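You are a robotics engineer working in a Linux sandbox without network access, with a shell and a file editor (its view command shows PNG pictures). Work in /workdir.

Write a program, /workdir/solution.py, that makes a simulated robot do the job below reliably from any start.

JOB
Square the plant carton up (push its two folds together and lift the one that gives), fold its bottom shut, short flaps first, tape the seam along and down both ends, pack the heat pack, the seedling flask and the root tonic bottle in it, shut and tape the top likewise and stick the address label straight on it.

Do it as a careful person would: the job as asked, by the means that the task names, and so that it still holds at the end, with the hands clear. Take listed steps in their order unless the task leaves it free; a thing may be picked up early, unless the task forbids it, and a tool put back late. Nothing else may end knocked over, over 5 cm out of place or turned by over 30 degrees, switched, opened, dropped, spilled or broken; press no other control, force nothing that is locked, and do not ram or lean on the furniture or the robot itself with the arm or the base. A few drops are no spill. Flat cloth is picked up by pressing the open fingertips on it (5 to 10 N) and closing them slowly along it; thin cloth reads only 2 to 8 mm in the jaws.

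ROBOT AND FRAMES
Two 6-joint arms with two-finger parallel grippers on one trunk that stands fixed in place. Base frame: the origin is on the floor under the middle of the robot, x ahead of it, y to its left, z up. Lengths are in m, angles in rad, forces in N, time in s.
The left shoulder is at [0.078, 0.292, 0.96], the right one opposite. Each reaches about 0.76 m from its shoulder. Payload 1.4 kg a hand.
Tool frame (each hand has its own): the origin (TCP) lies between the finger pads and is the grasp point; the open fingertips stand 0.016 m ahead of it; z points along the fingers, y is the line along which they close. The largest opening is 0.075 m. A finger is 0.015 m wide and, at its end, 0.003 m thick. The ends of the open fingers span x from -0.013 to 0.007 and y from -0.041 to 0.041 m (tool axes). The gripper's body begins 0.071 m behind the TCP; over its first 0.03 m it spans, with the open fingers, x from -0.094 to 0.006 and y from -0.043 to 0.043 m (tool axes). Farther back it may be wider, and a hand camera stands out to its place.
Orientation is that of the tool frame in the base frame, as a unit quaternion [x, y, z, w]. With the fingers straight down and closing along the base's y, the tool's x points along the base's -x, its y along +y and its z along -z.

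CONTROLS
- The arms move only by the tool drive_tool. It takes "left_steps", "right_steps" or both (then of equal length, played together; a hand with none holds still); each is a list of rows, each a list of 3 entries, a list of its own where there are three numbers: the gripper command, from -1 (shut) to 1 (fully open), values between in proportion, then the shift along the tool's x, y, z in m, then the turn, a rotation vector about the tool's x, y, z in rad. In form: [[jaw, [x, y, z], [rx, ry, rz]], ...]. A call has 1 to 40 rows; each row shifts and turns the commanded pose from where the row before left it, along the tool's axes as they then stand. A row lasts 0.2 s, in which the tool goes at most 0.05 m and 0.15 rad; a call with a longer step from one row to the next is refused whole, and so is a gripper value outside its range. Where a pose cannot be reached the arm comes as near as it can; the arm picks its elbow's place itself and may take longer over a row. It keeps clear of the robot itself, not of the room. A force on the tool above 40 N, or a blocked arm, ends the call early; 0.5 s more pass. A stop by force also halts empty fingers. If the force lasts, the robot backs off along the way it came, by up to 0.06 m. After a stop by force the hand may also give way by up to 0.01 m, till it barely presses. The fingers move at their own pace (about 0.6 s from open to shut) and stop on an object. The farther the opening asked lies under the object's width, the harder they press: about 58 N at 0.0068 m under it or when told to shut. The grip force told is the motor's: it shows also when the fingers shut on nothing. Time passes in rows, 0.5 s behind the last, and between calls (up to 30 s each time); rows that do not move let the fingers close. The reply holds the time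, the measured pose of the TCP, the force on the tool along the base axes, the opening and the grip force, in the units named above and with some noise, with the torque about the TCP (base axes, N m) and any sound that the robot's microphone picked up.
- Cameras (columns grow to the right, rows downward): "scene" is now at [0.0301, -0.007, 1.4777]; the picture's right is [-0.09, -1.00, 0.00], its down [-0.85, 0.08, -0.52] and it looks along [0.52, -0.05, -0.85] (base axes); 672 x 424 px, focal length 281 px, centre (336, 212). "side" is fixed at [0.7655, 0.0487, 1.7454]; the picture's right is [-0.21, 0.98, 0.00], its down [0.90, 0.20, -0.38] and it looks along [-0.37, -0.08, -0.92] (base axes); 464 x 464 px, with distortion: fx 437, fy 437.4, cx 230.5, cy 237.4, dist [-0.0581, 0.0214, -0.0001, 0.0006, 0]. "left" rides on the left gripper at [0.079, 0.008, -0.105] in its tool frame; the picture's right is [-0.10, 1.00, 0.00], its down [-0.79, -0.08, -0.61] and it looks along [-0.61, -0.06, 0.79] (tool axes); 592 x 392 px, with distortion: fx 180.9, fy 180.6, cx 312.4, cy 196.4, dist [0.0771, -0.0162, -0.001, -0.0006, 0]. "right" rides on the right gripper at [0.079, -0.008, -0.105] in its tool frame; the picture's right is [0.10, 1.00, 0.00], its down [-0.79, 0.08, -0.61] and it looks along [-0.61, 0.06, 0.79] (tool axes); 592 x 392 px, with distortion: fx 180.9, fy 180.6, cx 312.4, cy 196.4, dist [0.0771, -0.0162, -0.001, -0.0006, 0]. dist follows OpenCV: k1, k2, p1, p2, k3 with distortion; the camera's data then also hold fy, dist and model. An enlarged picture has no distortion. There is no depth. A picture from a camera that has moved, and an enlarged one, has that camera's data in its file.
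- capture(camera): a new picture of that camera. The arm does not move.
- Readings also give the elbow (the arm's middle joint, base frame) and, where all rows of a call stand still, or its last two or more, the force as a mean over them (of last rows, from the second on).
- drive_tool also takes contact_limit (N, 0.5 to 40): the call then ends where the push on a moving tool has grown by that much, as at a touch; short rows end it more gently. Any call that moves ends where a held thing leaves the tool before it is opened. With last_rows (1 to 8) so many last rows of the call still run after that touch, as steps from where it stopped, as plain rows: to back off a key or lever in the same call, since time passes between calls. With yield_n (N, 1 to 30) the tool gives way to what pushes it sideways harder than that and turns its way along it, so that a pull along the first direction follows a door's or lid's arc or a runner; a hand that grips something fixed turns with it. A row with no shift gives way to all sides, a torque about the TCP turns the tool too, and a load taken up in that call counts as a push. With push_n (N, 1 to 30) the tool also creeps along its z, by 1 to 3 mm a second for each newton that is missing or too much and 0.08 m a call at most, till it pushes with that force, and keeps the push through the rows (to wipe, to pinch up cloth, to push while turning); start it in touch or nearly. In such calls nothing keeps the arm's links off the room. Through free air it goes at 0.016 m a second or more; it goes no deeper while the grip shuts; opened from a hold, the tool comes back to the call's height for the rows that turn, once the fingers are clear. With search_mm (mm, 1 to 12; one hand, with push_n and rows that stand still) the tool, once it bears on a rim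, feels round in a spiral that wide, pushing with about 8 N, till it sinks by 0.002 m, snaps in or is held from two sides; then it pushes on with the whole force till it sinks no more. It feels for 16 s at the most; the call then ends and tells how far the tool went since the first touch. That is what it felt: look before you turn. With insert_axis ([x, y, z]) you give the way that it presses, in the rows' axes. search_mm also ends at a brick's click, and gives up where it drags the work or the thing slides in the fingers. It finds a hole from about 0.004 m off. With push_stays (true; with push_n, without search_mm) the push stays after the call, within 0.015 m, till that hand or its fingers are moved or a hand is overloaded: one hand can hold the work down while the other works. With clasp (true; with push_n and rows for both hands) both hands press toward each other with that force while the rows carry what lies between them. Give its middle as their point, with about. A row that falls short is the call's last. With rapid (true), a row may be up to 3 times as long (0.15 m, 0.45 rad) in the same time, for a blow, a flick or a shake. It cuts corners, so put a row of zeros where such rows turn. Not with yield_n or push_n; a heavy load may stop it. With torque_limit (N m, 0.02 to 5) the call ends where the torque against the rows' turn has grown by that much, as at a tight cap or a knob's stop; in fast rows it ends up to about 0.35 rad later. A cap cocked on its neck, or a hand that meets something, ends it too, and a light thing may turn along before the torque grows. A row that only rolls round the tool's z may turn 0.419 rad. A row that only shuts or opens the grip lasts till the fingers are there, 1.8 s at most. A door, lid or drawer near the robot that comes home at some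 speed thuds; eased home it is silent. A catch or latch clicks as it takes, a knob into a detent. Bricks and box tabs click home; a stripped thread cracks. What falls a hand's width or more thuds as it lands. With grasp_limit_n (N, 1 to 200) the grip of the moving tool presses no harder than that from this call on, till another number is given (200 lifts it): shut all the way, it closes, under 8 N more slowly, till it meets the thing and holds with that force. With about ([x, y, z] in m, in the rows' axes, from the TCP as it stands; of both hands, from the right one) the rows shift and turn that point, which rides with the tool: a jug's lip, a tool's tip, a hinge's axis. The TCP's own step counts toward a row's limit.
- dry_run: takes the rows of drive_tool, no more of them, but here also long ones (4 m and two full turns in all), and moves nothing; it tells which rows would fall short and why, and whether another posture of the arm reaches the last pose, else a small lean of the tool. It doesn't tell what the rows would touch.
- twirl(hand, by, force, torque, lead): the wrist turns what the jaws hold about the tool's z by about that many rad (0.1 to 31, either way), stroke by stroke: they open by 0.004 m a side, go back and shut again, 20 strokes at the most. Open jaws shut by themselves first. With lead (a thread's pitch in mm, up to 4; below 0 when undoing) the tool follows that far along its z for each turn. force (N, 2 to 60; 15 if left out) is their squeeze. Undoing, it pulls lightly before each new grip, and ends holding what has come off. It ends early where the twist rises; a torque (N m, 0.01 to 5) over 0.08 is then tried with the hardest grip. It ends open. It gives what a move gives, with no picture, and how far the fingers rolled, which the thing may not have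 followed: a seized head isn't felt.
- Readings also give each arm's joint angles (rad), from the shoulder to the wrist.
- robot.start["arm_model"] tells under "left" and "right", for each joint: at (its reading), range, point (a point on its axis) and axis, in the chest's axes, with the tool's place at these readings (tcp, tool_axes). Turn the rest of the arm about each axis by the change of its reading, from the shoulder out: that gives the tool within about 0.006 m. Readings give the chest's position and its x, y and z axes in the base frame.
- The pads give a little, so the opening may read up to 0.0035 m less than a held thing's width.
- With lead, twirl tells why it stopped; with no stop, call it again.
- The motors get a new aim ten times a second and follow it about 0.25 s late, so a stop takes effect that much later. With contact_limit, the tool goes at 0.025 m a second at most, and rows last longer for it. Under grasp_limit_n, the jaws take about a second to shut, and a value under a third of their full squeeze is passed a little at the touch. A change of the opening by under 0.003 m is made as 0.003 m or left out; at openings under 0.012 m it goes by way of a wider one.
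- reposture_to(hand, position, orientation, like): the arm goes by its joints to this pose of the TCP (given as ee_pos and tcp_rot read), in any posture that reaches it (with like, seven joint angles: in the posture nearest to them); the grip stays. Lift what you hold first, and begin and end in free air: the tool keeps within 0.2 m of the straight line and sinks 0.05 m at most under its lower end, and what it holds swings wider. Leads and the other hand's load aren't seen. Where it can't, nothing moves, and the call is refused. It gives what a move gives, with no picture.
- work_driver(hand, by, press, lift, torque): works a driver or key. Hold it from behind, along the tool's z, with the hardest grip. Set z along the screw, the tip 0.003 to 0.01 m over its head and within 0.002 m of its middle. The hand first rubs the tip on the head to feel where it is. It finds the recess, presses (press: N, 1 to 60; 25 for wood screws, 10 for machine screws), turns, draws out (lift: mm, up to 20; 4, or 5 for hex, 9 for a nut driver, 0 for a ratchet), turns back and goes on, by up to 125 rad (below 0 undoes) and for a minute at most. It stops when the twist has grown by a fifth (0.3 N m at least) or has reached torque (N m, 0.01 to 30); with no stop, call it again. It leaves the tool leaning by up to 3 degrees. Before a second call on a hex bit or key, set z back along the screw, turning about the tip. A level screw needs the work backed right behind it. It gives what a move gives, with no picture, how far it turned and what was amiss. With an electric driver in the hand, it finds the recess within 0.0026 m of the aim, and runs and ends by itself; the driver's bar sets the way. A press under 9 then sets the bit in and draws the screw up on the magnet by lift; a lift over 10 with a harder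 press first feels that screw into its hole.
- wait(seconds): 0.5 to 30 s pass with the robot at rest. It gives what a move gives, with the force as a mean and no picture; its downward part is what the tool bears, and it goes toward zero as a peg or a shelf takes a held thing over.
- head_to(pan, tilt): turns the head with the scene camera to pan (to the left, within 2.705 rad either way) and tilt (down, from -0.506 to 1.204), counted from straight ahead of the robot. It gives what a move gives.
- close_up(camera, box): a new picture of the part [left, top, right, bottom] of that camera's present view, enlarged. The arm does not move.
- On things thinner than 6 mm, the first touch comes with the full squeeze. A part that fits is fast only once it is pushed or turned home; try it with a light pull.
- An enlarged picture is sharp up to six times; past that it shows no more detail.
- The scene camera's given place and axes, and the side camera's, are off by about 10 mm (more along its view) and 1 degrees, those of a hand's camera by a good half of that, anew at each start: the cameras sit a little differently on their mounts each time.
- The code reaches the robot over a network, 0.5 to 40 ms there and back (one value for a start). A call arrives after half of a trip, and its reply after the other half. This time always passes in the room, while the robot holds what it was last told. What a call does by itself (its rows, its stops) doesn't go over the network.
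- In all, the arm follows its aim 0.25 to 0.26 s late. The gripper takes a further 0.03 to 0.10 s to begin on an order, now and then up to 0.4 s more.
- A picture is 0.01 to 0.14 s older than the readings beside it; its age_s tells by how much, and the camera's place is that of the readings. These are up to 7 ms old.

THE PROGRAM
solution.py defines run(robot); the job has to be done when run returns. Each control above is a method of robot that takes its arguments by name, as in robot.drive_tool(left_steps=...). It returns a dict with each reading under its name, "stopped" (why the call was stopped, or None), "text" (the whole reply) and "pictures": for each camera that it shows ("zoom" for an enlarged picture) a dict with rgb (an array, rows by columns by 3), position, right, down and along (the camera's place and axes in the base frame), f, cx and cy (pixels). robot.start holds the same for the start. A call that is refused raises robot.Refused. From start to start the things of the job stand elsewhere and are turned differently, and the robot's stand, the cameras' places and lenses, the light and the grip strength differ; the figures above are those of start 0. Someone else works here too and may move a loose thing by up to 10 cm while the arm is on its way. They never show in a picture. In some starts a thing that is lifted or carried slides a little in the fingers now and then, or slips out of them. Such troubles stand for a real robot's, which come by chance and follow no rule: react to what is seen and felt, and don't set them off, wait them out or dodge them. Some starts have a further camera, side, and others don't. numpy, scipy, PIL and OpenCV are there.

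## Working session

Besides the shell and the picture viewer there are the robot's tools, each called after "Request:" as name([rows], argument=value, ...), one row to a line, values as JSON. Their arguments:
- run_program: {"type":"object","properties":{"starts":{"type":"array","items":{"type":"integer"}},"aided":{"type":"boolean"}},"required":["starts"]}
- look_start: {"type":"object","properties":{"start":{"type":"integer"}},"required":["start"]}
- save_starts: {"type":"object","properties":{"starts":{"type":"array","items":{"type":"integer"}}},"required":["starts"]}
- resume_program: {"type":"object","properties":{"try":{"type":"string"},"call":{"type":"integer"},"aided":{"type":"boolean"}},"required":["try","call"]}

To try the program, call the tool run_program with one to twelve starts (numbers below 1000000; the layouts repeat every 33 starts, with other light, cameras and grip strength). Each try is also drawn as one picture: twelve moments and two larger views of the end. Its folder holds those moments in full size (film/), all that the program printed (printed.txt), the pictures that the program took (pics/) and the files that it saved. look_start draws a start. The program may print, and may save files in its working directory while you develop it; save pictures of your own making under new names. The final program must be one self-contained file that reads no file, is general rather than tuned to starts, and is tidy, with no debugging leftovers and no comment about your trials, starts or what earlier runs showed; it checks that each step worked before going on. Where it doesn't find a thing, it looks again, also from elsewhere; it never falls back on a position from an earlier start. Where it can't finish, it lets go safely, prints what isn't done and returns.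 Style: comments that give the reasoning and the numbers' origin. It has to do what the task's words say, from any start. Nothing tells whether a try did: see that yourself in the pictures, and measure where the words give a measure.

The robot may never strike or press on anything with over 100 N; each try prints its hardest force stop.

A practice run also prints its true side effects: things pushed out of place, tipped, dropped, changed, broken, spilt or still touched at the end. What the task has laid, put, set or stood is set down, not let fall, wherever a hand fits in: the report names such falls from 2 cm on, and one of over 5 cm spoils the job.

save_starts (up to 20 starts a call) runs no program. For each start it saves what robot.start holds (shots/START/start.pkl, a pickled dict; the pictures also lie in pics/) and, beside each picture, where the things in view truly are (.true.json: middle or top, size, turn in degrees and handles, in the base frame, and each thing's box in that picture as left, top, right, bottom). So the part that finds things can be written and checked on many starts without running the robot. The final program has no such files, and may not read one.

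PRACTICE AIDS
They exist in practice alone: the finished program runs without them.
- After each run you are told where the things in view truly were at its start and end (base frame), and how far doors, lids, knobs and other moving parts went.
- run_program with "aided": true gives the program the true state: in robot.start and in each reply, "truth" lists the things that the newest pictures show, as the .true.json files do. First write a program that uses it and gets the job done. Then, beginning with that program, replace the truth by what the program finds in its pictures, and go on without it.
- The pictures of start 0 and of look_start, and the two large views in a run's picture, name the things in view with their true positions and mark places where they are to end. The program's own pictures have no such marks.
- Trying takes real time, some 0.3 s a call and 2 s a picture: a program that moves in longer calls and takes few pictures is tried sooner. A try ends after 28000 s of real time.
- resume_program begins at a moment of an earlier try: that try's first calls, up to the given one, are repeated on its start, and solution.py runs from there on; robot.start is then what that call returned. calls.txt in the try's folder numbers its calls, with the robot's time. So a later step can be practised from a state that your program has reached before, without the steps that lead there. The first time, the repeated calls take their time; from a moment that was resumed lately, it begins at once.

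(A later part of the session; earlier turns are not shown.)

```bash
cd /workdir && cat src/b_rig.py src/x_job.py
```

```text
# ------------------------------------------------------------------- motion

HANDS = ("left", "right")
OPEN, SHUT = 1.0, -1.0
MAX_OPENING = 0.075
TIP = 0.016                                 # the fingertips' place along the tool's z
STIFFNESS = vec(80, 80, 80, 12, 12, 12)     # N m per rad: each joint's torque over its lag, from the readings
LAG = vec(0.004, 0.011, 0.009, 0.010, 0.010, 0.008)     # rad by which friction holds each joint back
MOST_GIVE = vec(0.105, 0.32)                # m and rad: a tool that stands farther short of its command counts as blocked


class Failed(Exception):
    """A step did not work."""


class Mishap(Failed):
    """A step did not work, but may do so when it is tried again from a new look."""


def jaw_for(width):
    return float(np.clip(2 * width / MAX_OPENING - 1, -1, 1))


def line(A, B, step=0.03, turn=0.12):
    """Poses from A (left out) to B, no more than step (m) and turn (rad) apart."""
    d, a = apart(A, B)
    n = max(1, math.ceil(max(d / step, a / turn) - 1e-6))
    return [blend(A, B, (i + 1) / n) for i in range(n)]


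def through(A, ways, step=0.03, turn=0.12):
    out = []
    for B in ways:
        out += line(A, B, step, turn)
        A = B
    return out


class Arm:
    """One arm, steered by true tool poses in the base frame.

    The motors' readings differ from true poses by the joints' zero offsets and a shift of the whole arm.
    The joints are soft springs with friction, so the command is the aim plus what each joint will lag by:
    its friction, the load's weight and the push that is wanted.
    """

    def __init__(self, rig, hand):
        self.rig, self.hand = rig, hand
        self.offset, self.shift = np.zeros(6), np.zeros(3)
        self.jaw = jaw_for(self.opening())
        self.weight, self.weight_at = 0.0, np.zeros(3)
        self.push_at = vec(0, 0, TIP)       # where in the tool frame a push acts
        self.load = None                    # the name of what the jaws hold
        self.told, self.told_is_sure = self.motor_pose(), True
        self.restart()

    def restart(self):
        """Aim at where the arm is, with no push, as at the start and after a stop."""
        self.aim = self.read()
        self.lead, self.trim = np.zeros(6), np.zeros(6)
        self.push = np.zeros(3)

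    def confirm_told(self):
        """In free air: give the commanded pose outright, for after a stop it is only known roughly."""
        if not self.told_is_sure:
            self.rig.call("reposture_to", hand=self.hand, position=self.told[:3, 3].tolist(),
                          orientation=Rotation.from_matrix(self.told[:3, :3]).as_quat().tolist())
            self.told_is_sure = True

    def motor_pose(self):
        reply = self.rig.reply
        return pose(reply[self.hand + "_ee_pos"], Rotation.from_quat(reply[self.hand + "_tcp_rot"]).as_matrix())

    def joints(self):
        return ik(self.hand, self.motor_pose())[0]

    def tool_at(self, q):
        return shifted(fk(self.hand, q + self.offset), self.shift)

    def read(self):
        return self.tool_at(self.joints())

    def solve(self, T):
        """The motors' angles for a true pose, and their margin to the joints' ends."""
        q, margin = ik(self.hand, shifted(T, -self.shift), self.offset)
        return q - self.offset, margin

    def margin(self, T):
        return self.solve(T)[1]

    def set_offset(self, offset, shift):
        q = self.solve(self.aim)[0]
        self.offset, self.shift = offset, shift
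        self.aim = self.tool_at(q)

    def opening(self):
        return self.rig.reply[self.hand + "_opening"]

    def force(self):
        return np.array(self.rig.reply[self.hand + "_contact_force"])

    def command(self, T, push):
        """Take T as the next aim; returns the motor pose to ask for."""
        q = self.solve(T)[0]
        change = q - self.solve(self.aim)[0]
        self.aim = T
        self.lead = np.clip(self.lead + 10 * change, -LAG, LAG)
        self.trim = self.trim * math.exp(-np.linalg.norm(change) / 0.5)     # a trim holds near its posture only
        tool, points, axes = chain(self.hand, q + self.offset)
        moment = (np.cross(apply(tool, self.push_at) - points, push)
                  + np.cross(apply(tool, self.weight_at) - points, self.weight * UP))
        give = np.sum(axes * moment, 1) / STIFFNESS
        give /= max(1.0, *(apart(tool, fk(self.hand, q + self.offset + give)) / MOST_GIVE))
        q = q + self.lead + self.trim + give
        return fk(self.hand, np.clip(q, Q_LOW + 0.005, Q_HIGH - 0.005))

    def move(self, *ways, step=0.03, turn=0.12, push=None, **options):
        """Along straight lines; the push (N, base axes) changes evenly to the one given, or to none."""
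        return self.rig.play({self: through(self.aim, ways, step, turn)}, {self: push}, **options)

    def move_by(self, d, **options):
        return self.move(shifted(self.aim, d), **options)

    def arc(self, T, start=None):
        """The path to T that is straight in the joints; unlike a straight line it never leaves their range."""
        a, b = self.solve(self.aim if start is None else start)[0], self.solve(T)[0]
        fine = [self.tool_at(a + (b - a) * s) for s in np.linspace(0, 1, 21)]
        worst = np.max([apart(A, B) for A, B in zip(fine, fine[1:])], axis=0)
        n = max(1, math.ceil(20 * max(worst[0] / 0.035, worst[1] / 0.11)))
        return [self.tool_at(a + (b - a) * (i + 1) / n) for i in range(n)]

    def swing(self, T):
        return self.rig.play({self: self.arc(T)})

    def grip(self, jaw, force=None):
        self.jaw = jaw
        options = {} if force is None else {"grasp_limit_n": force}
        self.rig.play({self: [self.aim]}, {self: self.push}, **options)
        return self.opening()

    def settle(self, tolerance=0.001, tries=4):
        """In free air: trim each joint until the tool reads its aim."""
        for _ in range(tries):
            d, a = apart(self.read(), self.aim)
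            if d < tolerance and a < 12 * tolerance:
                break
            error = self.solve(self.aim)[0] - self.joints()
            off = np.abs(error) > tolerance * vec(1, 1, 1, 2, 2, 5)
            self.lead = np.where(off, 0.8 * LAG * np.sign(error), self.lead)
            self.trim = np.clip(self.trim + np.where(off, error, 0) * 0.9, -0.1, 0.1)
            aim = self.aim
            try:
                self.rig.play({self: [aim]}, {self: self.push})
            except Mishap as stop:      # a loaded arm that hardly moves can pass for blocked
                if "blocked" not in str(stop):
                    raise
                self.told = self.command(aim, self.push)
                self.confirm_told()
                break


class Rig:
    """The robot with its two arms and its last readings."""

    def __init__(self, robot):
        self.robot = robot
        self.reply = robot.start
        self.left, self.right = self.arms = [Arm(self, hand) for hand in HANDS]

    def arm(self, hand):
        return self.left if hand == "left" else self.right

    def call(self, name, **args):
        reply = getattr(self.robot, name)(**args)
        if "left_ee_pos" in reply:
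            self.reply = reply
        return reply

    def play(self, paths, pushes=None, **options):
        """Run each arm's poses, one a row, side by side; a push is one force to change to, or one for each row."""
        n, commands = max(len(p) for p in paths.values()), {}
        for arm, path in paths.items():
            push = (pushes or {}).get(arm)
            push = np.zeros(3) if push is None else np.asarray(push, float)
            pushed = push if push.ndim == 2 else np.linspace(arm.push, push, n + 1)[1:]
            commands[arm] = [arm.command(path[min(i, len(path) - 1)], pushed[i]) for i in range(n)]
            arm.push = pushed[-1]
        try:
            while n:
                done = self.drive(commands, options)
                commands, n = {arm: c[done:] for arm, c in commands.items()}, n - done
        except Mishap:
            for arm in paths:
                arm.restart()
            raise

    def drive(self, commands, options):
        """Send as many of these motor poses as one call takes, and return how many are behind us.

        drive_tool's rows count from the commanded pose, which the robot does not tell, so it is tracked here.
        """
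        poses, ends = {arm: [arm.told] for arm in commands}, []
        for goals in zip(*commands.values()):
            parts = max(len(line(p[-1], T, 0.048, 0.145)) for p, T in zip(poses.values(), goals))
            if ends and ends[-1] + parts > 40:
                break
            for p, T in zip(poses.values(), goals):
                p += [blend(p[-1], T, (k + 1) / parts) for k in range(parts)]
            ends.append(len(p) - 1)
        reply = self.call("drive_tool", **options, **{
            arm.hand + "_steps": [[arm.jaw, D[:3, 3].tolist(), rotvec(D[:3, :3]).tolist()] for D in map(np.matmul, map(inv, p), p[1:])]
            for arm, p in poses.items()})
        # A stop ends the call, and so does a row that falls short.
        stop = re.match(r"stopped in row (\d+) \((left|right)", reply["stopped"] or "")
        short = {hand: (int(row), float(d), float(a)) for hand, row, d, a in re.findall(
            r"(left|right) hand out of reach.*?row (\d+).*?short by ([\d.]+) m and ([\d.]+) rad", reply["text"])}
        row = int(stop[1]) if stop else min((s[0] for s in short.values()), default=ends[-1])
        for arm, p in poses.items():
            arm.told = arm.motor_pose() if reply["stopped"] else p[row]
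            if arm.hand in short and not reply["stopped"]:
                d, a = apart(p[row - 1], p[row])
                back = short[arm.hand][1] / d if d > 0.2 * a else short[arm.hand][2] / max(a, 1e-6)
                arm.told = blend(p[row], p[row - 1], min(1.0, back))
            arm.told_is_sure &= not (reply["stopped"] or short)
        # Fingers that merely lose touch with something count as having lost a held thing, too.
        if reply["stopped"] and not (stop and "held thing" in reply["stopped"] and self.arm(stop[2]).load is None):
            raise Mishap(reply["stopped"])
        if any(d > 0.015 or a > 0.08 for _, d, a in short.values()):
            raise Mishap("an arm was held back short of its aim")
        return max(1, sum(end <= row for end in ends))

    def move_both(self, left, right, step=0.03, turn=0.12, pushes=(None, None), **options):
        goals = dict(zip(self.arms, (left, right)))
        n = max(len(line(arm.aim, T, step, turn)) for arm, T in goals.items())
        return self.play({arm: [blend(arm.aim, T, (i + 1) / n) for i in range(n)] for arm, T in goals.items()},
                         dict(zip(self.arms, pushes)), **options)

    def picture(self, camera, box=None):
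        if box is None:
            return self.call("capture", camera=camera)["pictures"][camera]
        return self.call("close_up", camera=camera, box=[int(round(v)) for v in box])["pictures"]["zoom"]


# ------------------------------------------------------------- the whole job

class Job(Labelling):
    def __init__(self, robot):
        self.rig = Rig(robot)
        self.eyes = Eyes(self.rig)
        Room.__init__(self, self.rig)
        self.gun_home, self.free_up_to, self.taped, self.label_is_down = None, math.inf, set(), False

    def prepare(self):
        rig = self.rig
        rig.call("head_to", pan=0.1, tilt=1.0)
        rig.play({arm: arm.arc(PARK[arm.hand]) for arm in rig.arms})
        if not any(calibrate(rig, self.eyes) for _ in range(3)):
            raise Failed("the cameras cannot be matched to the flat carton")
        self.set_carton(lying(flat_pose(*see_flat(self.eyes)[0]), FLAT_ANGLE))
        self.set_table(*find_table(self.eyes.look()))
        for name in PARTS:
            self.search(name)

    def draw_back(self, arm):
        """Take the push off, let go of the carton and rise clear of it."""
        arm.restart()
        if arm.load and arm.opening() < 0.006:
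            self.lost(arm)
        if apart(arm.aim, PARK[arm.hand])[0] < 0.03:
            return
        arm.move(arm.aim)
        if arm.load is None:
            arm.grip(max(arm.jaw, jaw_for(arm.opening() + 0.012)))
            arm.move(lean_in(arm, arm.aim @ pose((0, 0, -0.035))), step=0.012)
        for _ in range(10):
            if min(t.gap(self.balls(arm)) for t in self.things.values()) > 0.02:
                break
            arm.move(lean_in(arm, shifted(arm.aim, 0.025 * UP)))

    def recover(self):
        """After a mishap: draw the hands back, put down what is held, and look at everything again."""
        for arm in self.rig.arms:
            self.draw_back(arm)
        self.park(self.rig.right)
        if self.rig.left.load == "gun":
            self.lay_gun(*self.taken)
        elif self.rig.left.load:
            self.set_down(self.rig.left.load, *self.taken, 0.06)
        self.look_round()

    def do(self, step, has_worked):
        """Every step starts from what is seen, so after a mishap it can simply be begun again."""
        mishap = None
        for _ in range(7):
            try:
                if mishap:
                    self.recover()
                if not has_worked():
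                    step()
                    self.look_round()
                if has_worked():
                    return
                raise Mishap("it did not work")
            except (Mishap, self.rig.robot.Refused) as error:
                mishap = error
                note("MISHAP", str(error)[:150])
                if DEBUG: DEBUG("mishap")
        raise Failed(str(mishap))

    def gun_is_ready(self):
        G = self.places["gun"]
        return G[1, 3] > self.bench_edge and self.rig.left.margin(G @ WORK_GRIP) > 0.02

    def gun_is_home(self):
        d, a = apart(self.places["gun"], self.gun_home)
        return d < 0.025 and a < rad(12)

    def make_room(self):
        flat = self.carton.as_flat()
        y = self.flat_goal(vec(*flat[:2, 3], yaw_of(flat)))[1]
        note("room", y, self.bench_edge - y)
        self.free_up_to = min(y + FLAT_HALF[1] + 0.125, self.bench_edge - 0.16)
        if not self.clear_table(self.free_up_to):
            self.lay_flat_carton()
            if not self.clear_table(self.free_up_to):
                raise Failed("an item cannot be reached")

    def tape(self):
        if not self.gun_is_ready():
            self.carry_gun(self.crosswise())
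        if self.is_untaped():
            self.bring_carton(TAPING_SPOT, TAPING_HEADING, 0.015, rad(5))
        self.take_gun(WORK_GRIP)
        self.tape_seam()
        self.lay_gun(*self.taken)

    def closing(self, end, name):
        def folded(flap):
            return self.carton.flaps[end][flap] > 0

        return [("fold the %s's short flaps in" % name, self.fold_short_flaps, lambda: folded(RIGHT)),
                ("crease the %s's far flap" % name, self.crease_far_flap, lambda: folded(FRONT) or folded(BACK)),
                ("crease the %s's near flap" % name, self.crease_near_flap, lambda: folded(FRONT) and folded(BACK)),
                ("shut and tape the " + name, self.tape, lambda: all((end, stretch) in self.taped for stretch in STRETCHES))]

    def steps(self):
        """What is to be done, how, and the test that it has worked."""
        return [("lay the tape gun ready", lambda: self.carry_gun(self.crosswise()), self.gun_is_ready),
                ("make room", self.make_room, lambda: not self.in_the_way(self.free_up_to)),
                ("square the carton up", self.square_up, lambda: self.carton.angle > rad(86)),
                ("stand it bottom up", lambda: self.turn_carton(0, FOLDING_SPOT), lambda: self.carton.T[2, 2] < -0.9),
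                *self.closing(BOTTOM, "bottom"),
                ("tip it on end", lambda: self.turn_carton(1, TIPPING_SPOT), lambda: self.carton.T[2, 2] > -0.5),
                ("stand it upright", lambda: self.right_carton(self.spot(PACKING_SPOT), PACKING_HEADING), lambda: self.carton.T[2, 2] > 0.9),
                *(("pack the " + name, partial(self.pack, name), lambda name=name: name not in self.places) for name in PACKING),
                *self.closing(TOP, "top"),
                ("put the tape gun back", lambda: self.carry_gun(self.gun_home), self.gun_is_home),
                ("stick the label on", self.stick_label, lambda: "label" not in self.places),
                ("press it down", self.press_label, lambda: self.label_is_down)]
```

```bash
cd /workdir && cat src/h_hold.py src/j_fold.py
```

```text
# ------------------------------------------- watching the carton and sliding it

SHORT_FLAPS, LONG_FLAPS = (RIGHT, LEFT), (FRONT, BACK)
# Where the arms' reach and their joints' ranges serve each part of the work best.
FOLDING_SPOT, TAPING_SPOT, TIPPING_SPOT, PACKING_SPOT = vec(0.48, 0.0), vec(0.445, 0.03), vec(0.50, 0.0), vec(0.46, 0.01)
TAPING_HEADING = rad(30)        # of the seam: the gun arm passes on its left, the holding arm on its right
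STAND_OFF = pose((0, 0, -0.04))         # in the tool's frame: from where a flap is approached
TIP_CORNER = {1: vec(0.007, 0, TIP), -1: vec(-0.0065, 0, TIP)}       # on the camera's side and on the other; the pads grip there
DEBUG = None


def level_frame(carton, axis=0):
    """At the carton's middle: y along this one of its axes, to the robot's left; z up."""
    u = unit(carton.T[:3, axis] * (1, 1, 0))
    u *= np.sign(u[1])
    return pose(carton.T[:3, 3], np.column_stack([np.cross(u, UP), u, UP]))


def heading_of(carton, axis=0):
    return math.atan2(*level_frame(carton, axis)[1::-1, 1])


def with_flaps(carton, flaps, angle):
    """The carton with these of its upper flaps folded in by angle."""
    other = copy.copy(carton)
    other.flaps = {end: f.copy() for end, f in carton.flaps.items()}
    other.flaps[carton.upper_end()][list(flaps)] = angle
    return other


def level_axis(carton):
    """Its length, unless that stands upright."""
    return int(abs(carton.T[2, 0]) > 0.5)


def slid(carton, xy, heading, count):
    """The carton on its way over the table to xy and this heading, the first state left out."""
    shift, turn = np.asarray(xy) - carton.T[:2, 3], wrap(2 * (heading - heading_of(carton, level_axis(carton)))) / 2
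    return [carton.changed(s * shift, s * turn) for s in np.arange(1, count + 1) / count]


def flap_frame(carton, flap, end):
    """At the middle of a flap's crease: z toward its free edge, x toward its inner face."""
    a, b = carton.hinges()[[flap, (flap + 1) % 4]]
    inward = unit(np.cross(b - a, UP))
    return carton.T @ pose((a + b) / 2 - BOARD / 2 * inward + end * (HEIGHT / 2 - BOARD * (flap % 2)) * UP,
                           np.column_stack([inward, np.cross(end * UP, inward), end * UP]) @ rot(EY, carton.flaps[end][flap]))


def flap_grips(depth, flap):
    """Tool poses in a flap's frame that pinch it this far under its edge, the fingers coming from above or from one end."""
    return [pose((0, -side * along, FLAP - depth), pointing(side * math.pi / 2, rad(slope), roll))
            for along, slopes in ((0, (60, 45, 80)), (0.05, (60, 45, 80, 30)), (0.095, (45, 30, 22, 15)), (0.104, (22, 15, 8)))
            for slope in slopes for side in (-1, 1) for roll in (math.pi, 0) if along < 0.06 or flap in LONG_FLAPS]


class Handling(Looking):
    """The carton's state is kept as a model, which is fitted to a picture after every move."""

    alarm_at = np.eye(4)

    def set_carton(self, carton, *or_else):
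        """The state that the carton should be in, and those that it is in if the last move failed."""
        self.carton, self.or_else = carton, or_else
        self.things["carton"] = carton.hull()

    def see_carton(self, shear=False):
        """Find the carton near where it should be, or failing that farther off. Returns how far off it was."""
        guesses = (self.carton, *self.or_else)
        for far in (False, True):
            view = self.eyes.close(np.vstack([c.plates().reshape(-1, 3) for c in guesses]), margin=0.45 if far else 0.2)
            hidden = self.hiding()
            if self.carton.T[2, 2] > 0.9:       # what is packed in it or stuck on it is no card
                hidden = np.vstack([hidden, vec(*(self.carton.T[:3, 3] + RIM * UP), 0.04)])
            fits = [fit_carton(view, hidden, guess, shear, far) for guess in guesses]
            carton, fill, _ = max(fits, key=lambda fit: fit[2])
            off = np.abs(carton.plates() - self.carton.plates()).max()
            note("carton", far, carton.T[:3, 3], math.degrees(carton.angle), [int(f[2]) for f in fits], "fill %.3f off %.4f" % (fill, off))
            if fill > 0.8 and (far or off < 0.04):
                self.set_carton(carton)
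                return off
        raise Failed("the carton is not to be seen")

    def look_round(self):
        self.park()
        self.see_carton()
        self.survey()

    def check_carton(self):
        """With the hands over the carton, a look is only good enough to tell whether it has been moved.

        If the free look after such an alarm finds it in the same place, the hands misled, and they would again.
        """
        before = self.carton
        if apart(before.T, self.alarm_at)[0] > 0.008:
            try:
                moved = self.see_carton() > 0.022
            except Failed:
                moved = True
            if moved:
                self.alarm_at = before.T
                raise Mishap("the carton has been moved")
            self.set_carton(before)

    def plan_pinch(self, flap, end, states, depth):
        """The room, the arm and its poses for holding this flap through these states of the carton."""
        frames = [flap_frame(c, flap, end) for c in states]
        ways, best = [[F @ grip for F in frames] for grip in flap_grips(depth, flap)], (-1.0,)
        free = self.carton_room(states[2::2]) + 0.005
        for arm in self.rig.arms:
            i, room = self.best_ways({arm: [[way[0] @ STAND_OFF, *way[::4], way[-1] @ STAND_OFF] for way in ways]},
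                                     [states[0], *states[::4], states[-1]], {arm: BOARD}, pinched=(flap, end))
            note("pinch", flap, arm.hand, i, room)
            best = max(best, (min(room, free), arm, ways[i]), key=lambda b: b[0])
        return best

    def pinch_flap(self, arm, T):
        arm.jaw, arm.push_at = jaw_for(0.04), np.zeros(3)
        self.park(self.other(arm))
        self.travel(arm, T @ STAND_OFF)
        self.check_carton()
        arm.move(T)
        arm.settle(0.002)
        note("pinch", arm.grip(jaw_for(0.0015), 10))
        if arm.opening() < 0.002:
            raise Mishap("the jaws missed the flap")

    def leave_flap(self, arm, carton, opening=0.04):
        """Let go, and draw the whole hand clear of the carton, which stands like this now."""
        arm.grip(jaw_for(opening))
        self.set_carton(carton)
        way = [arm.aim @ STAND_OFF]
        while self.things["carton"].gap(self.balls(arm, way[-1])) < 0.02 and len(way) < 6:
            way.append(lean_in(arm, shifted(way[-1], 0.02 * UP)))
        arm.move(*way, step=0.02)

    def spot(self, xy):
        """This place, or the nearest to its left at which the carton can turn without touching the feeder."""
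        while self.things["feeder"].gap(np.array([(*xy, TABLE + 0.04, math.hypot(END, SIDE_WALL))])) < 0.01:
            xy = xy + vec(0, 0.005)
        return xy

    def slide_carton(self, xy, heading):
        """The standing carton is led by one of its upper long flaps."""
        states, end, best = [self.carton] + slid(self.carton, xy, heading, 12), self.carton.upper_end(), (-1.0,)
        for flap in sorted(LONG_FLAPS, key=lambda flap: flap_frame(self.carton, flap, end)[0, 3]):
            if best[0] < 0.012:
                best = max(best, self.plan_pinch(flap, end, states, 0.012), key=lambda b: b[0])
        note("slide", xy, heading, best[0])
        if best[0] < 0:
            raise Failed("no hand finds room to slide the carton")
        _, arm, way = best
        self.pinch_flap(arm, way[0])
        self.rig.play({arm: through(arm.aim, way[1:], 0.012, 0.06)})
        arm.settle(0.002)
        self.leave_flap(arm, states[-1])

    def plan_push(self, arm, states):
        """The room and the way for pushing the lying tube sideways, with both fingertips at the foot of a short wall.

        A push on a leaning wall would fold the tube up, so there the fingertips glide on the table and meet the fold.
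        """
        s, height = SIDE[arm.hand], 0.03 if states[0].angle > rad(75) else 0.001
        foot = vec(0, FLAT_HALF[1] - (s < 0) * LENGTH + s * BOARD, height)
        holds = [tip_pose(foot, rot(EX, -s * rad(lean)) @ frame(-UP, -s * side * EX), TIP_CORNER[side])
                 for lean in ((35, 50, 62) if height > 0.01 else (0, 5, 10)) for side in (1, -1)]
        frames = [c.as_flat() for c in states]
        ways = [[frames[0] @ shifted(T, (0, 0.015 * s, z)) for z in (0.04, 0)] + [C @ T for C in frames] for T in holds]
        i, room = self.best_ways({arm: [[shifted(T, 0.01 * UP) for T in way] for way in ways]}, states[:1] * 2 + states, {arm: MAX_OPENING}, 0.01)
        note("push", arm.hand, i, room)
        return min(room, self.carton_room(states[1:])), ways[i]

    def push_tube(self, arm, way, goal):
        arm.jaw, arm.push_at = OPEN, vec(0, 0, TIP)
        self.travel(arm, way[0])
        self.check_carton()
        arm.move(shifted(way[1], 0.006 * UP), step=0.015)
        arm.settle()
        arm.move(way[1], push=-UP)
        arm.move(*way[2:], step=0.008, push=-UP + unit((way[-1] - way[2])[:3, 3]))
        arm.move(way[-1] @ inv(way[2]) @ way[0], step=0.015)
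        self.set_carton(goal)
        self.park()
        self.see_carton(shear=True)

    def with_room(self, plan):
        """plan(carton) gives its room first. If that is short, a lying tube is pushed to where it is not."""
        best = plan(self.carton)
        most, push = best[0] + 0.002, None
        for dy in (-0.04, 0.04, -0.07, -0.10, 0.07, -0.13) if abs(self.carton.T[2, 2]) < 0.5 else ():
            if most > 0.009:
                break
            states = [self.carton] + slid(self.carton, self.carton.T[:2, 3] + (0, dy), math.pi / 2, 4)
            arm = self.rig.left if dy < 0 else self.rig.right
            room, way = self.plan_push(arm, states)
            if room > most and (room := min(room, plan(states[-1])[0])) > most:
                most, push = room, (arm, way, states[-1])
        note("with room", best[0], most, push and push[2].T[:2, 3])
        if push:
            self.push_tube(*push)
            best = plan(self.carton)
        if best[0] < -0.004:
            raise Failed("the hands find no room at the carton")
        return best


# ---------------------------------------------------------- folding the flaps


def creasing_pose(hand, carton, lean, inward, up):
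    """Fingers down astride a short wall, their middle this far inward and up from its rim; the hand leans back by lean."""
    s = SIDE[hand]
    return level_frame(carton) @ tip_pose(vec(-0.015, s * (END - BOARD / 2 - inward), HEIGHT / 2 - BOARD + up),
                                          rot(EY, -lean) @ rot(EX, -s * rad(8)) @ frame(-UP, EY))


class Folding(Squaring):
    """The flaps are worked so that the forces cancel, for the light carton slides or tips under a newton."""

    def right_carton(self, xy, heading):
        """From standing on an end wall: tip it over by the uppermost flap and let it down on its bottom.

        The flap bends along, which spares the wrist a third of the turn.
        """
        carton, flap = self.carton, RIGHT if self.carton.T[2, 0] < 0 else LEFT
        axis, states = level_frame(carton, 1)[:3, 1], []
        for s in np.linspace(0, 1, 17):
            R = rot(UP, s * s * wrap(heading + math.pi / 2 - heading_of(carton, 1))) @ rot(axis, s * math.pi / 2)
            states.append(Carton(R @ carton.T[:3, :3], carton.T[:2, 3] + s * (np.asarray(xy) - carton.T[:2, 3]), carton.angle, carton.flaps))
            states[-1].flaps[TOP][flap] = rad(24) * s
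        room, arm, way = self.plan_pinch(flap, TOP, states, 0.02)
        upright = with_flaps(states[-1], [flap], 0.0)
        self.pinch_flap(arm, way[0])
        self.set_carton(carton, upright)
        self.rig.play({arm: way[1:9]})
        if DEBUG: DEBUG("half")
        self.rig.play({arm: through(arm.aim, way[9:], 0.015)})
        if DEBUG: DEBUG("down")
        if arm.opening() < 0.002:
            raise Mishap("the flap has slipped from the jaws")
        self.leave_flap(arm, upright)

    def crease_long_flap(self, flap, places, goal=None):
        """Pinch the flap and roll it about its crease, pressing down so that the carton does not roll along.

        That is done at the first of these places that leaves the wrist room; then the carton is slid on to its goal.
        """
        best = (-1.0,)
        for place in places:
            states = [self.carton] + slid(self.carton, *place, 8)
            states += [with_flaps(states[-1], [flap], rad(a)) for a in (*np.linspace(6, 73, 12), 65, 57, 49, 42)]
            states += slid(states[-1], *(goal or place), 8)
            best = max(best, (*self.plan_pinch(flap, self.carton.upper_end(), states, 0.015), states), key=lambda b: b[0])
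            note("crease", place, best[0])
            if best[0] > 0.013:
                break
        room, arm, way, states = best
        self.pinch_flap(arm, way[0])
        arm.move(*way[1:9], step=0.012, turn=0.06)
        arm.move(arm.aim, push=-3 * UP)
        self.rig.play({arm: way[9:21]}, {arm: arm.push})
        self.rig.call("wait", seconds=SET_TIME)
        if DEBUG: DEBUG("bent")
        arm.move(*way[21:25])
        arm.move(*way[25:], step=0.012, turn=0.06)
        arm.settle(0.002, 2)
        if DEBUG: DEBUG("back")
        self.leave_flap(arm, states[-1], 0.02)

    def crease_far_flap(self):
        here, flap = self.carton.T[:2, 3], max(LONG_FLAPS, key=lambda flap: flap_frame(self.carton, flap, self.carton.upper_end())[0, 3])
        self.crease_long_flap(flap, [(here + d, rad(a)) for d in (vec(0, 0), vec(-0.02, 0)) for a in (90, 100, 80)])

    def crease_near_flap(self):
        flap = min(LONG_FLAPS, key=lambda flap: self.carton.flaps[self.carton.upper_end()][flap])
        self.crease_long_flap(flap, [(self.spot(vec(x, 0.01)), rad(a)) for x in (0.46, 0.48, 0.50) for a in (60, 52, 68)],
                              (self.spot(TAPING_SPOT), TAPING_HEADING))

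    def bring_carton(self, xy, heading, distance, angle):
        """Slide it, unless it stands within this distance and angle of the place."""
        xy = self.spot(xy)
        for _ in range(3):
            if np.linalg.norm(self.carton.T[:2, 3] - xy) < distance and abs(wrap(2 * (heading_of(self.carton) - heading))) < 2 * angle:
                return
            self.slide_carton(xy, heading)
            self.look_round()

    def fold_short_flaps(self):
        """Fold both short flaps in, and pinch each against its wall so that it stays down."""
        self.bring_carton(FOLDING_SPOT, math.pi / 2, 0.025, rad(10))
        arms, wide, narrow = self.rig.arms, 0.05, 0.018
        way = ((-0.045, 0.04), (wide / 2 - 0.006, 0.04), (wide / 2 - 0.006, -0.035), (narrow / 2 - 0.006, -0.035))
        leans = {arm: next((lean for lean in np.radians((17, 22, 27)) if
                            min(arm.margin(creasing_pose(arm.hand, self.carton, lean, *p)) for p in way) > 0.08), rad(32)) for arm in arms}

        def go(step, gap, force=0.0, pace=0.01):
            for arm in arms:
                arm.jaw = jaw_for(gap)
            self.rig.move_both(*(creasing_pose(arm.hand, self.carton, leans[arm], *way[step]) for arm in arms), step=pace,
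                               pushes=[-force * UP] * 2)

        for arm in arms:
            arm.jaw, arm.push_at = jaw_for(wide), TIP_MIDDLE
            self.travel(arm, creasing_pose(arm.hand, self.carton, leans[arm], *way[0]))
            arm.settle(0.002)
        self.check_carton()
        go(1, wide)
        go(2, wide, 2)
        go(3, narrow, 1, 0.006)
        self.rig.call("wait", seconds=SET_TIME)
        if DEBUG: DEBUG("pinched")
        go(2, wide)
        go(1, wide, pace=0.02)
        self.set_carton(with_flaps(self.carton, SHORT_FLAPS, math.pi / 2))
```

```bash
cd /workdir && cat src/k_tape.py src/f_carton.py
```

```text
# --------------------------------------------------------------------- taping
# The gun's frame lies in its handle: x toward the roller, y toward the side of the roll, z along the roll's axis.
# It lays tape toward its -y, and the blade behind the roller bites when the handle is leant far back.

ROLLER, ROLLER_RADIUS = vec(0.236, -0.033, 0), 0.012
GUN_WEIGHT, GUN_MIDDLE = 4.0, vec(0.115, 0.015, 0)
HANDLE_WIDTH = 0.022
FINGER_EDGE = vec(0.005, 0, TIP)        # where sloping fingers touch a level face
# The tape takes from about 4.5 N on and drags with 1 N. Card slides at a quarter of its load, between hand and
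# top alike, so the hand that holds the carton presses with as much as it can without counting as blocked.
WALL_PUSH, TOP_PUSH, DRAG, HOLD_PUSH = 5.7, 8.0, 1.1, 15.0
TAB = 0.055                             # how far the roller goes down each end
SPRUNG = rad(54)                        # where long flaps rest that have been pressed shut
STRETCHES = ("near end", "top", "far end")
FIRST_LEAN, LAST_LEAN = rad(8), rad(-52)
# The wrist cannot roll far enough to hold the gun upright in the grip in which it can take it from its place,
# so the gun is laid down crosswise and taken again with the hand turned round.
WORK_GRIP = pose((0.04, 0, -0.004), frame(-UP, -EY))
CARRYING_GRIPS = [pose(WORK_GRIP[:3, 3], rot(EY, -rad(lean)) @ frame(-UP, EY)) for lean in (0, 8, 16, 24, 32, 40)]
GUN_BALLS = np.array([(x, 0, 0, 0.017) for x in np.linspace(-0.045, 0.075, 6)] + [(*ROLL, 0.03)]
                     + [(*(ROLL + vec(0.044 * math.cos(a), 0.044 * math.sin(a), z)), 0.011)
                        for a in np.arange(14) * math.pi / 7 for z in (-0.018, 0.018)]
                     + [(x, y, z, 0.012) for x, y in (ROLLER[:2], (0.215, -0.018), (0.19, -0.02), (0.195, 0.005)) for z in (-0.016, 0.016)])
ROLL_FACE = [("green", disc(ROLL + 0.025 * UP, 0.037, 0.0), True), ("tape", disc(ROLL + 0.025 * UP, 0.054, 0.0), True)]


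def seam_frame(carton):
    """At the middle of the shut upper face: x along the seam, away from the robot, z up."""
    s = unit(carton.T[:3, 0] * (1, 1, 0))
    s *= np.sign(s[0] + s[1])
    return pose(carton.T[:3, 3] + RIM * UP, np.column_stack([s, np.cross(UP, s), UP]))


def gun_pose(x, z, lean, y=0.0):
    """In the seam's frame: the gun with the roller's middle at (x, y, z) and the handle leant back by lean."""
    R = rot(EY, -lean) @ np.column_stack([-UP, -EX, EY])
    return pose(vec(x, y, z) - R @ ROLLER, R)


def hold_pose(x, heading, slope, z=0.0):
    """In the seam's frame: the open right hand with a fingertip on each long flap."""
    return tip_pose(vec(x, 0, z), pointing(rad(heading), rad(slope), math.pi), FINGER_EDGE)


class Taping(Folding):
    """The left hand works the gun while the right hand holds the flaps down."""

    def take_gun(self, grip):
        arm = self.rig.left
        arm.jaw = OPEN
        T = self.reach_for("gun", arm, lambda: (lean_in(arm, shifted(self.places["gun"] @ grip, 0.08 * UP)), self.places["gun"] @ grip))
        arm.move(shifted(T, 0.035 * UP))
        arm.settle()
        arm.move(T, step=0.012)
        arm.settle()
        self.pick_up(arm, "gun", grip, HANDLE_WIDTH, 200)
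        if self.gun_home is None:
            self.gun_home = self.taken[0]
        self.hold_gun(grip)
        arm.move_by(0.04 * UP)
        arm.move(lean_in(arm, shifted(T, 0.12 * UP)))

    def hold_gun(self, grip):
        arm = self.rig.left
        self.taken, self.held["left"] = (self.taken[0], grip), placed_balls(inv(grip), GUN_BALLS)
        arm.weight, arm.weight_at, arm.push_at = GUN_WEIGHT, apply(inv(grip), GUN_MIDDLE), apply(inv(grip), ROLLER)

    def see_grip(self):
        """The work grip as it really is: the gun can slide and tilt between the pads, and its roll shows how far."""
        T, view = self.rig.left.read(), self.eyes.look("left")
        maps = colour_maps(view, plan_grid(0.3, 0.6, -0.2, 0.2, TABLE, 0.01))

        def gun(x):
            return T @ inv(pose(WORK_GRIP[:3, 3] + (x[0], 0, x[1]), rot(EY, x[2]) @ WORK_GRIP[:3, :3]))

        G, share = max((fit_parts(view, maps, ROLL_FACE, lambda x: gun(x + (slide, 0, tilt)), (0.01, 0.003, 0.1))
                        for slide in (0, -0.008, -0.016, 0.008) for tilt in (0, -0.08, -0.16, 0.08)), key=lambda fit: fit[1])
        note("grip", (inv(G) @ T)[:3, 3] - WORK_GRIP[:3, 3], "roller", apply(WORK_GRIP @ inv(T) @ G, ROLLER) - ROLLER, "share %.2f" % share)
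        if DEBUG: DEBUG("grip")
        if share < 0.1:
            raise Mishap("the gun sits badly in the hand")
        return inv(G) @ T

    def lay_gun(self, G, grip):
        arm = self.rig.left
        self.travel(arm, lean_in(arm, shifted(G @ grip, 0.12 * UP)))
        arm.move(shifted(G @ grip, 0.04 * UP), shifted(G @ grip, 0.02 * UP))
        arm.settle(0.002)
        arm.move(G @ grip, step=0.005)
        arm.load, arm.weight = None, 0.0
        arm.move(arm.aim)
        arm.grip(OPEN)
        self.held["left"] = np.zeros((0, 4))
        arm.move(shifted(G @ grip, 0.035 * UP), lean_in(arm, shifted(G @ grip, 0.08 * UP)))
        self.put("gun", G)

    def carry_gun(self, G):
        """Lay the gun at G, with the fingers as upright as the reach allows."""
        arm = self.rig.left
        grip = max(CARRYING_GRIPS, key=lambda grip: min(0.12, *(arm.margin(shifted(P @ grip, 0.04 * UP)) for P in (G, self.places["gun"]))))
        self.take_gun(grip)
        self.lay_gun(G, grip)

    def crosswise(self):
        """A place for the gun on the free front of the bench, square to the arm and far to the left."""
        arm, others, best = self.rig.left, [t for name, t in self.things.items() if name != "gun"], (-1.0, None)
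        for x in self.table_edge + vec(-0.02, 0.005, 0.03, 0.055, 0.08):
            for y in self.bench_edge + np.arange(0.04, 0.22, 0.02):
                R = rot(UP, math.atan2(y + 0.09 - BASE_Y, x - 0.09 - BASE_X) - rad(95))
                G = pose(vec(x, y, FRAME_Z["gun"]) - R @ ROLL, R)
                room = min(clearance(placed_balls(G, GUN_BALLS), others),
                           *(self.gap(arm, shifted(G @ grip, z * UP), ("arm", "gun", "table"), MAX_OPENING)
                             for grip in (WORK_GRIP, CARRYING_GRIPS[0]) for z in (0, 0.04)))
                best = max(best, (min(room, 0.015) + 0.03 * (y - x), G), key=lambda b: b[0])
        return best[1]

    def roller(self):
        """Where the roller's middle is in the seam's frame."""
        arm = self.rig.left
        return apply(inv(self.seam) @ arm.read(), arm.push_at)

    def steer(self, x, z, lean, along, up, step=0.005):
        """Take the roller to (x, z) with this push, and keep it over the seam. Returns where it got to."""
        self.rig.left.move(self.seam @ gun_pose(x, z, lean, self.across) @ self.taken[1], step=step, turn=0.07,
                           push=self.seam[:3, :3] @ vec(along, 0, up))
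        self.sounds += self.rig.reply.get("heard") or ""
        at = self.roller()
        self.across = np.clip(self.across - 0.6 * at[1], -0.015, 0.015)
        note("steer", vec(x, z, lean, along, up), at, self.rig.reply.get("heard"))
        return at

    def expect_tape(self, stretch, rips):
        """The tape rips off its roll audibly for every 2 cm that are laid."""
        note("rips", stretch, self.sounds.count("rip"))
        if self.sounds.count("rip") >= rips:
            self.taped.add((self.carton.upper_end(), stretch))
        self.sounds = ""
        if (self.carton.upper_end(), stretch) not in self.taped:
            raise Mishap("the tape did not take on the " + stretch)

    def shut_long_flaps(self):
        """Catch both sprung flaps from above. Near their free edges they take less force to hold down."""
        arm, S = self.rig.right, self.seam
        arm.jaw, arm.push_at = OPEN, FINGER_EDGE
        self.travel(arm, S @ hold_pose(0.05, 10, 45, 0.09))
        self.check_carton()
        arm.move(S @ hold_pose(0.05, 10, 45, 0.06))
        arm.settle()
        arm.move(S @ hold_pose(0.05, 10, 45, 0.042), step=0.006)
        for z, opening, force in ((0.03, 0.075, 7), (0.015, 0.075, 10), (0.006, 0.05, 12), (0.0, 0.05, 13)):
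            arm.jaw = jaw_for(opening)
            arm.move(S @ hold_pose(0.05, 10, 45, z), step=0.005, push=-force * UP)
        self.set_carton(with_flaps(self.carton, LONG_FLAPS, math.pi / 2))
        self.rig.call("wait", seconds=SET_TIME)
        note("shut", apply(inv(S) @ arm.read(), FINGER_EDGE))
        if apply(inv(S) @ arm.read(), FINGER_EDGE)[2] > 0.015:
            raise Mishap("the long flaps do not shut")

    def hold_aside(self):
        """Swing the holding arm aside to make room for the gun."""
        arm = self.rig.right
        arm.jaw = OPEN
        arm.move(self.seam @ hold_pose(0.05, 62, 27), turn=0.06, push=-11 * UP)
        arm.move(arm.aim, push=-HOLD_PUSH * UP)
        note("held", apply(inv(self.seam) @ arm.read(), FINGER_EDGE))

    def lift_hold(self):
        arm = self.rig.right
        arm.move(arm.aim, push=-4 * UP)
        arm.move_by(0.05 * UP, step=0.01)

    def tape_first_end(self):
        """Up the near wall and round its edge. The soft arm would spring past the edge, so the push is eased there."""
        r, lean = ROLLER_RADIUS, FIRST_LEAN
        self.across, self.sounds = 0.0, ""
        near = self.seam @ gun_pose(-END - r - 0.025, -TAB, lean)
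        self.travel(self.rig.left, near @ self.taken[1])
        self.hold_gun(self.see_grip())
        self.rig.left.move(near @ self.taken[1])
        self.rig.left.settle(0.0015, 3)
        self.steer(-END - r, -TAB, lean, 0, 0)
        wall = self.steer(-END - r, -TAB, lean, 2, 0)[0]
        self.steer(wall, -TAB, lean, 4, 0)
        self.steer(wall, -TAB, lean, WALL_PUSH, DRAG / 2)
        for z in (-0.04, -0.022, -0.008):
            at = self.steer(wall, z, lean, WALL_PUSH, DRAG)
        wall = self.steer(wall, z, lean, 2, DRAG)[0]
        while self.steer(wall, z := z + 0.004, lean, 2, DRAG)[0] < wall + 0.008 and z < 0.03:
            pass
        edge = wall + r - 0.004        # the grip gives
        for x in edge + np.arange(0.012, 0.03, 0.004):
            if self.steer(x, r, lean, DRAG / 2, -1)[0] > edge + 0.01:
                break
        for force in (4, TOP_PUSH):
            self.steer(x, r, lean, DRAG / 2, -force)
        self.steer(edge + 0.045, r, lean, DRAG / 2, -TOP_PUSH)
        self.expect_tape("near end", 2)
        self.see_grip()
        return edge

    def tape_top(self, edge):
        r = ROLLER_RADIUS
        self.lift_hold()
        self.park(self.rig.right)
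        for s in np.arange(1, 6) / 5:
            self.steer(edge + 0.04 + s * (2 * END - 0.07), r, FIRST_LEAN + s * (LAST_LEAN - FIRST_LEAN), DRAG / 2, -TOP_PUSH, 0.008)
        self.expect_tape("top", 4)
        self.see_grip()
        arm, T = self.rig.right, self.seam @ hold_pose(-0.04, 20, 45)
        self.travel(arm, shifted(T, 0.03 * UP))
        arm.settle(0.002)
        arm.move(T, step=0.008, push=-3 * UP)
        arm.move(T, push=-9 * UP)
        arm.move(T, push=-HOLD_PUSH * UP)

    def tape_last_end(self, edge):
        r, lean, x = ROLLER_RADIUS, LAST_LEAN, edge - 0.014
        self.steer(x, r, lean, DRAG / 2, -TOP_PUSH)
        top = self.steer(x, r, lean, DRAG / 2, -2.5)[2]
        while self.steer(x := x + 0.004, top, lean, DRAG / 2, -2.5)[2] > top - 0.009 and x < edge + 0.03:
            pass
        for z in np.arange(-0.012, -0.03, -0.004):
            if self.steer(edge + r, z, lean, -1, -DRAG / 2)[2] < -0.01:
                break
        wall = self.steer(edge + r, z, lean, -3, -DRAG / 2)[0]
        for z in (z, -0.035, -TAB):
            self.steer(wall, z, lean, -WALL_PUSH, -DRAG / 2)
        self.steer(wall, -TAB, lean, 0, 0)
        self.steer(wall + 0.02, -TAB + 0.01, rad(-42), 0, 0)
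        self.steer(wall + 0.025, 0.06, rad(-25), 0, 0, 0.012)
        self.expect_tape("far end", 1)

    def break_off(self):
        """The gun leaves first, while the other hand still holds the carton against the tape's pull."""
        left, right = self.rig.arms
        left.restart()
        if self.things["carton"].gap(self.balls(left)) < 0.03:
            out = 0.02 * unit(self.seam[:3, :3] @ (self.roller() * (1, 0, 0)))
            left.move(shifted(left.aim, out + 0.01 * UP), lean_in(left, shifted(left.aim, out + 0.12 * UP)), step=0.012)
        if self.things["carton"].gap(self.balls(right)) < 0.03:
            self.lift_hold()
        if self.is_untaped() and self.carton.flaps[self.carton.upper_end()][FRONT] > SPRUNG:
            self.set_carton(with_flaps(self.carton, LONG_FLAPS, SPRUNG))

    def is_untaped(self):
        return all(end != self.carton.upper_end() for end, _ in self.taped)

    def tape_seam(self):
        self.seam = seam_frame(self.carton)
        try:
            self.shut_long_flaps()
            self.hold_aside()
            edge = self.tape_first_end()
            self.tape_top(edge)
            self.tape_last_end(edge + 2 * END)
        except Mishap:
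            self.break_off()
            raise
        self.lift_hold()
        self.park(self.rig.right)


# ---------------------------------------------------------------- the carton

END, SIDE_WALL, RIM = LENGTH / 2 + BOARD, WIDTH / 2 + BOARD, HEIGHT / 2 + BOARD / 2     # outer half sizes when shut
TOP, BOTTOM = 1, -1
FRONT, RIGHT, BACK, LEFT = range(4)
LYING = np.column_stack([EY, UP, EX])       # the carton's axes as it lies at first, its bottom toward the robot


class Carton:
    """Four walls hinged into a loop, with a flap at each end of each.

    T is its middle: x along the long walls, y from the front wall to the back wall, z toward the top flaps.
    angle is 0 when flat and a right angle when square; flaps[end] holds how far each flap is folded in.
    """

    def __init__(self, R, xy, angle=math.pi / 2, flaps=None):
        self.angle = angle
        self.flaps = {TOP: np.zeros(4), BOTTOM: np.zeros(4)} if flaps is None else {e: f.copy() for e, f in flaps.items()}
        self.T = pose((*xy[:2], 0.0), R)
        self.T[2, 3] = TABLE - self.plates()[..., 2].min()

    def hinges(self):
        """The four creases between the walls, from the left fold round by the front wall."""
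        rise = WIDTH / 2 * vec(-math.cos(self.angle), math.sin(self.angle), 0)
        return np.array([s * LENGTH / 2 * EX + r * rise for s, r in ((1, -1), (-1, -1), (-1, 1), (1, 1))])

    def plates(self):
        """The eight corners of each wall and flap."""
        hinges, out = self.hinges(), []
        for i in range(4):
            a, b = hinges[i], hinges[(i + 1) % 4]
            along = unit(b - a)
            normal = vec(-along[1], along[0], 0)
            short = BOARD * (i % 2)                     # the short flaps hinge one board lower, and are longer
            ends = np.array([a, b]) + BOARD / 2 * normal
            out.append((ends, -(HEIGHT / 2 - short) * UP, (HEIGHT - 2 * short) * UP, normal))
            for end in (TOP, BOTTOM):
                c, s = math.cos(self.flaps[end][i]), math.sin(self.flaps[end][i])
                out.append((ends + 0.003 * np.array([along, -along]), end * (HEIGHT / 2 - short) * UP,
                            (FLAP + short) * (end * c * UP - s * normal), c * normal + end * s * UP))
        ends, start, reach, normal = (np.array(a) for a in zip(*out))
        corner = (ends[:, :, None, None] + start[:, None, None, None] + vec(0, 1)[:, None, None] * reach[:, None, None, None]
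                  + vec(-1, 1)[:, None] * BOARD / 2 * normal[:, None, None, None])
        return apply(self.T, corner.reshape(12, 8, 3))

    def gaps(self, balls, but=None):
        """Each ball's distance from the nearest wall or flap, leaving out the flap but (its wall and end)."""
        plates = self.plates()
        if but is not None:
            plates = np.delete(plates, 3 * but[0] + (1 if but[1] == TOP else 2), 0)
        axes = np.stack([plates[:, i] - plates[:, 0] for i in (4, 2, 1)], 1)
        size = np.linalg.norm(axes, axis=2)
        p = np.einsum("pij,pbj->pbi", axes / size[..., None], balls[:, :3] - plates.mean(1)[:, None])
        return np.linalg.norm(np.maximum(np.abs(p) - size[:, None] / 2, 0), axis=2).min(0) - balls[:, 3]

    def upper_end(self):
        return TOP if self.T[2, 2] > 0 else BOTTOM

    def moved(self, T):
        """The same carton with its middle at T, on the table or not."""
        other = copy.copy(self)
        other.T = T
        return other

    def changed(self, shift=(0, 0), turn=0.0, angle=0.0):
        return Carton(rot(UP, turn) @ self.T[:3, :3], self.T[:2, 3] + shift, self.angle + angle, self.flaps)

    def hull(self):
        p = apply(inv(self.T), self.plates().reshape(-1, 3))
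        return Thing(self.T @ pose((p.max(0) + p.min(0)) / 2), (p.max(0) - p.min(0)) / 2)

    def as_flat(self):
        """While it lies on its front wall: the frame that it would have if it fell flat."""
        R = self.T[:3, :3] @ LYING.T
        p = apply(self.T, self.hinges()[0]) - FLAT_HALF[1] * R[:, 1]
        return pose((*p[:2], TABLE), R)


def lying(C, angle):
    """The carton opened by angle from its flat place C."""
    return Carton(C[:3, :3] @ LYING, apply(C, (0, WIDTH / 2 * (1 - math.cos(angle)), 0)), angle)


def covered(view, balls, margin):
    """The pixels that these balls may hide."""
    mask = np.zeros(view.rgb.shape[:2], np.uint8)
    depth = apply(inv(view.T), balls[:, :3])[:, 2]
    for uv, d, r in zip(view.project(balls[:, :3]), depth, balls[:, 3]):
        if d > 0.02 and np.abs(uv).max() < 5000:
            cv2.circle(mask, (int(uv[0]), int(uv[1])), int(view.f[0] * (r + margin) / d), 1, -1)
    return mask > 0


def card_evidence(view, arms):
    """1 where the picture shows card, lit or shaded, -1 where not, and 0 where an arm may hide it."""
    h, s, v = hsv_of(view.rgb)
    card = np.clip((s - 0.33) / 0.1, -1, 1)
    card = np.minimum(card, np.clip((16 - np.abs(h - 31)) / 4, -1, 1))
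    card = np.minimum(card, np.clip((v - 0.05) / 0.03, -1, 1))
    card[(s > 0.76) & (v > 0.4)] = -1       # the heat pack's orange
    card[covered(view, arms, 0.03) & (card < 0)] = 0
    return card


def outline(view, plates, shrink=1):
    mask = np.zeros((int(view.size[1]) // shrink, int(view.size[0]) // shrink), np.uint8)
    for uv in view.project(plates):
        points = np.round(((uv + 0.5) / shrink - 0.5) * 16).astype(np.int32)
        cv2.fillConvexPoly(mask, cv2.convexHull(points), 1, cv2.LINE_8, 4)
    return mask


def climb(score, x, steps, rounds):
    """Pattern search: try each step both ways, then halve the steps."""
    x, steps = np.array(x, float), np.array(steps, float)
    best = score(x)
    for _ in range(rounds):
        for _ in range(12):
            before = best
            for step in steps:
                for sign in (1, -1):
                    value = score(x + sign * step)
                    if value > best:
                        x, best = x + sign * step, value
                        break
            if best == before:
                break
        steps = steps / 2
    return x, best


def fit_carton(view, hidden, guess, shear=False, far=False):
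    """The carton whose outline covers most card, the share of that outline that shows card, and its score."""
    evidence = card_evidence(view, hidden)

    def made(x):
        return guess.changed(x[:2], x[2], x[3])

    def scorer(shrink):
        small = cv2.resize(evidence, None, fx=1 / shrink, fy=1 / shrink, interpolation=cv2.INTER_AREA)
        return lambda x: float(small[:int(view.size[1]) // shrink, :int(view.size[0]) // shrink]
                               [outline(view, made(x).plates(), shrink) > 0].sum())

    along = guess.T[:2, 0]
    steps = [(0.01, 0, 0, 0), (0, 0.01, 0, 0), (0, 0, 0.08, 0)]
    if shear:       # either long wall may be the one that is best seen
        steps += [(0, 0, 0, 0.1), (*(0.0075 * along), 0, 0.1), (*(-0.0075 * along), 0, 0.1)]
    starts = [np.zeros(4)]
    if far:
        starts += [vec(a, b, 0, 0) for a in (-0.07, 0, 0.07) for b in (-0.07, 0, 0.07) if a or b]
    coarse = scorer(1 if far else 2)
    x = max((climb(coarse, x, steps, 2) for x in starts), key=lambda r: r[1])[0]
    x, score = climb(scorer(1), x, np.array(steps) / 4, 3)
    seen = evidence[(outline(view, made(x).plates()) > 0) & (evidence != 0)]
    return made(x), (np.mean(seen > 0) if len(seen) > 300 else 0.0), score
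```

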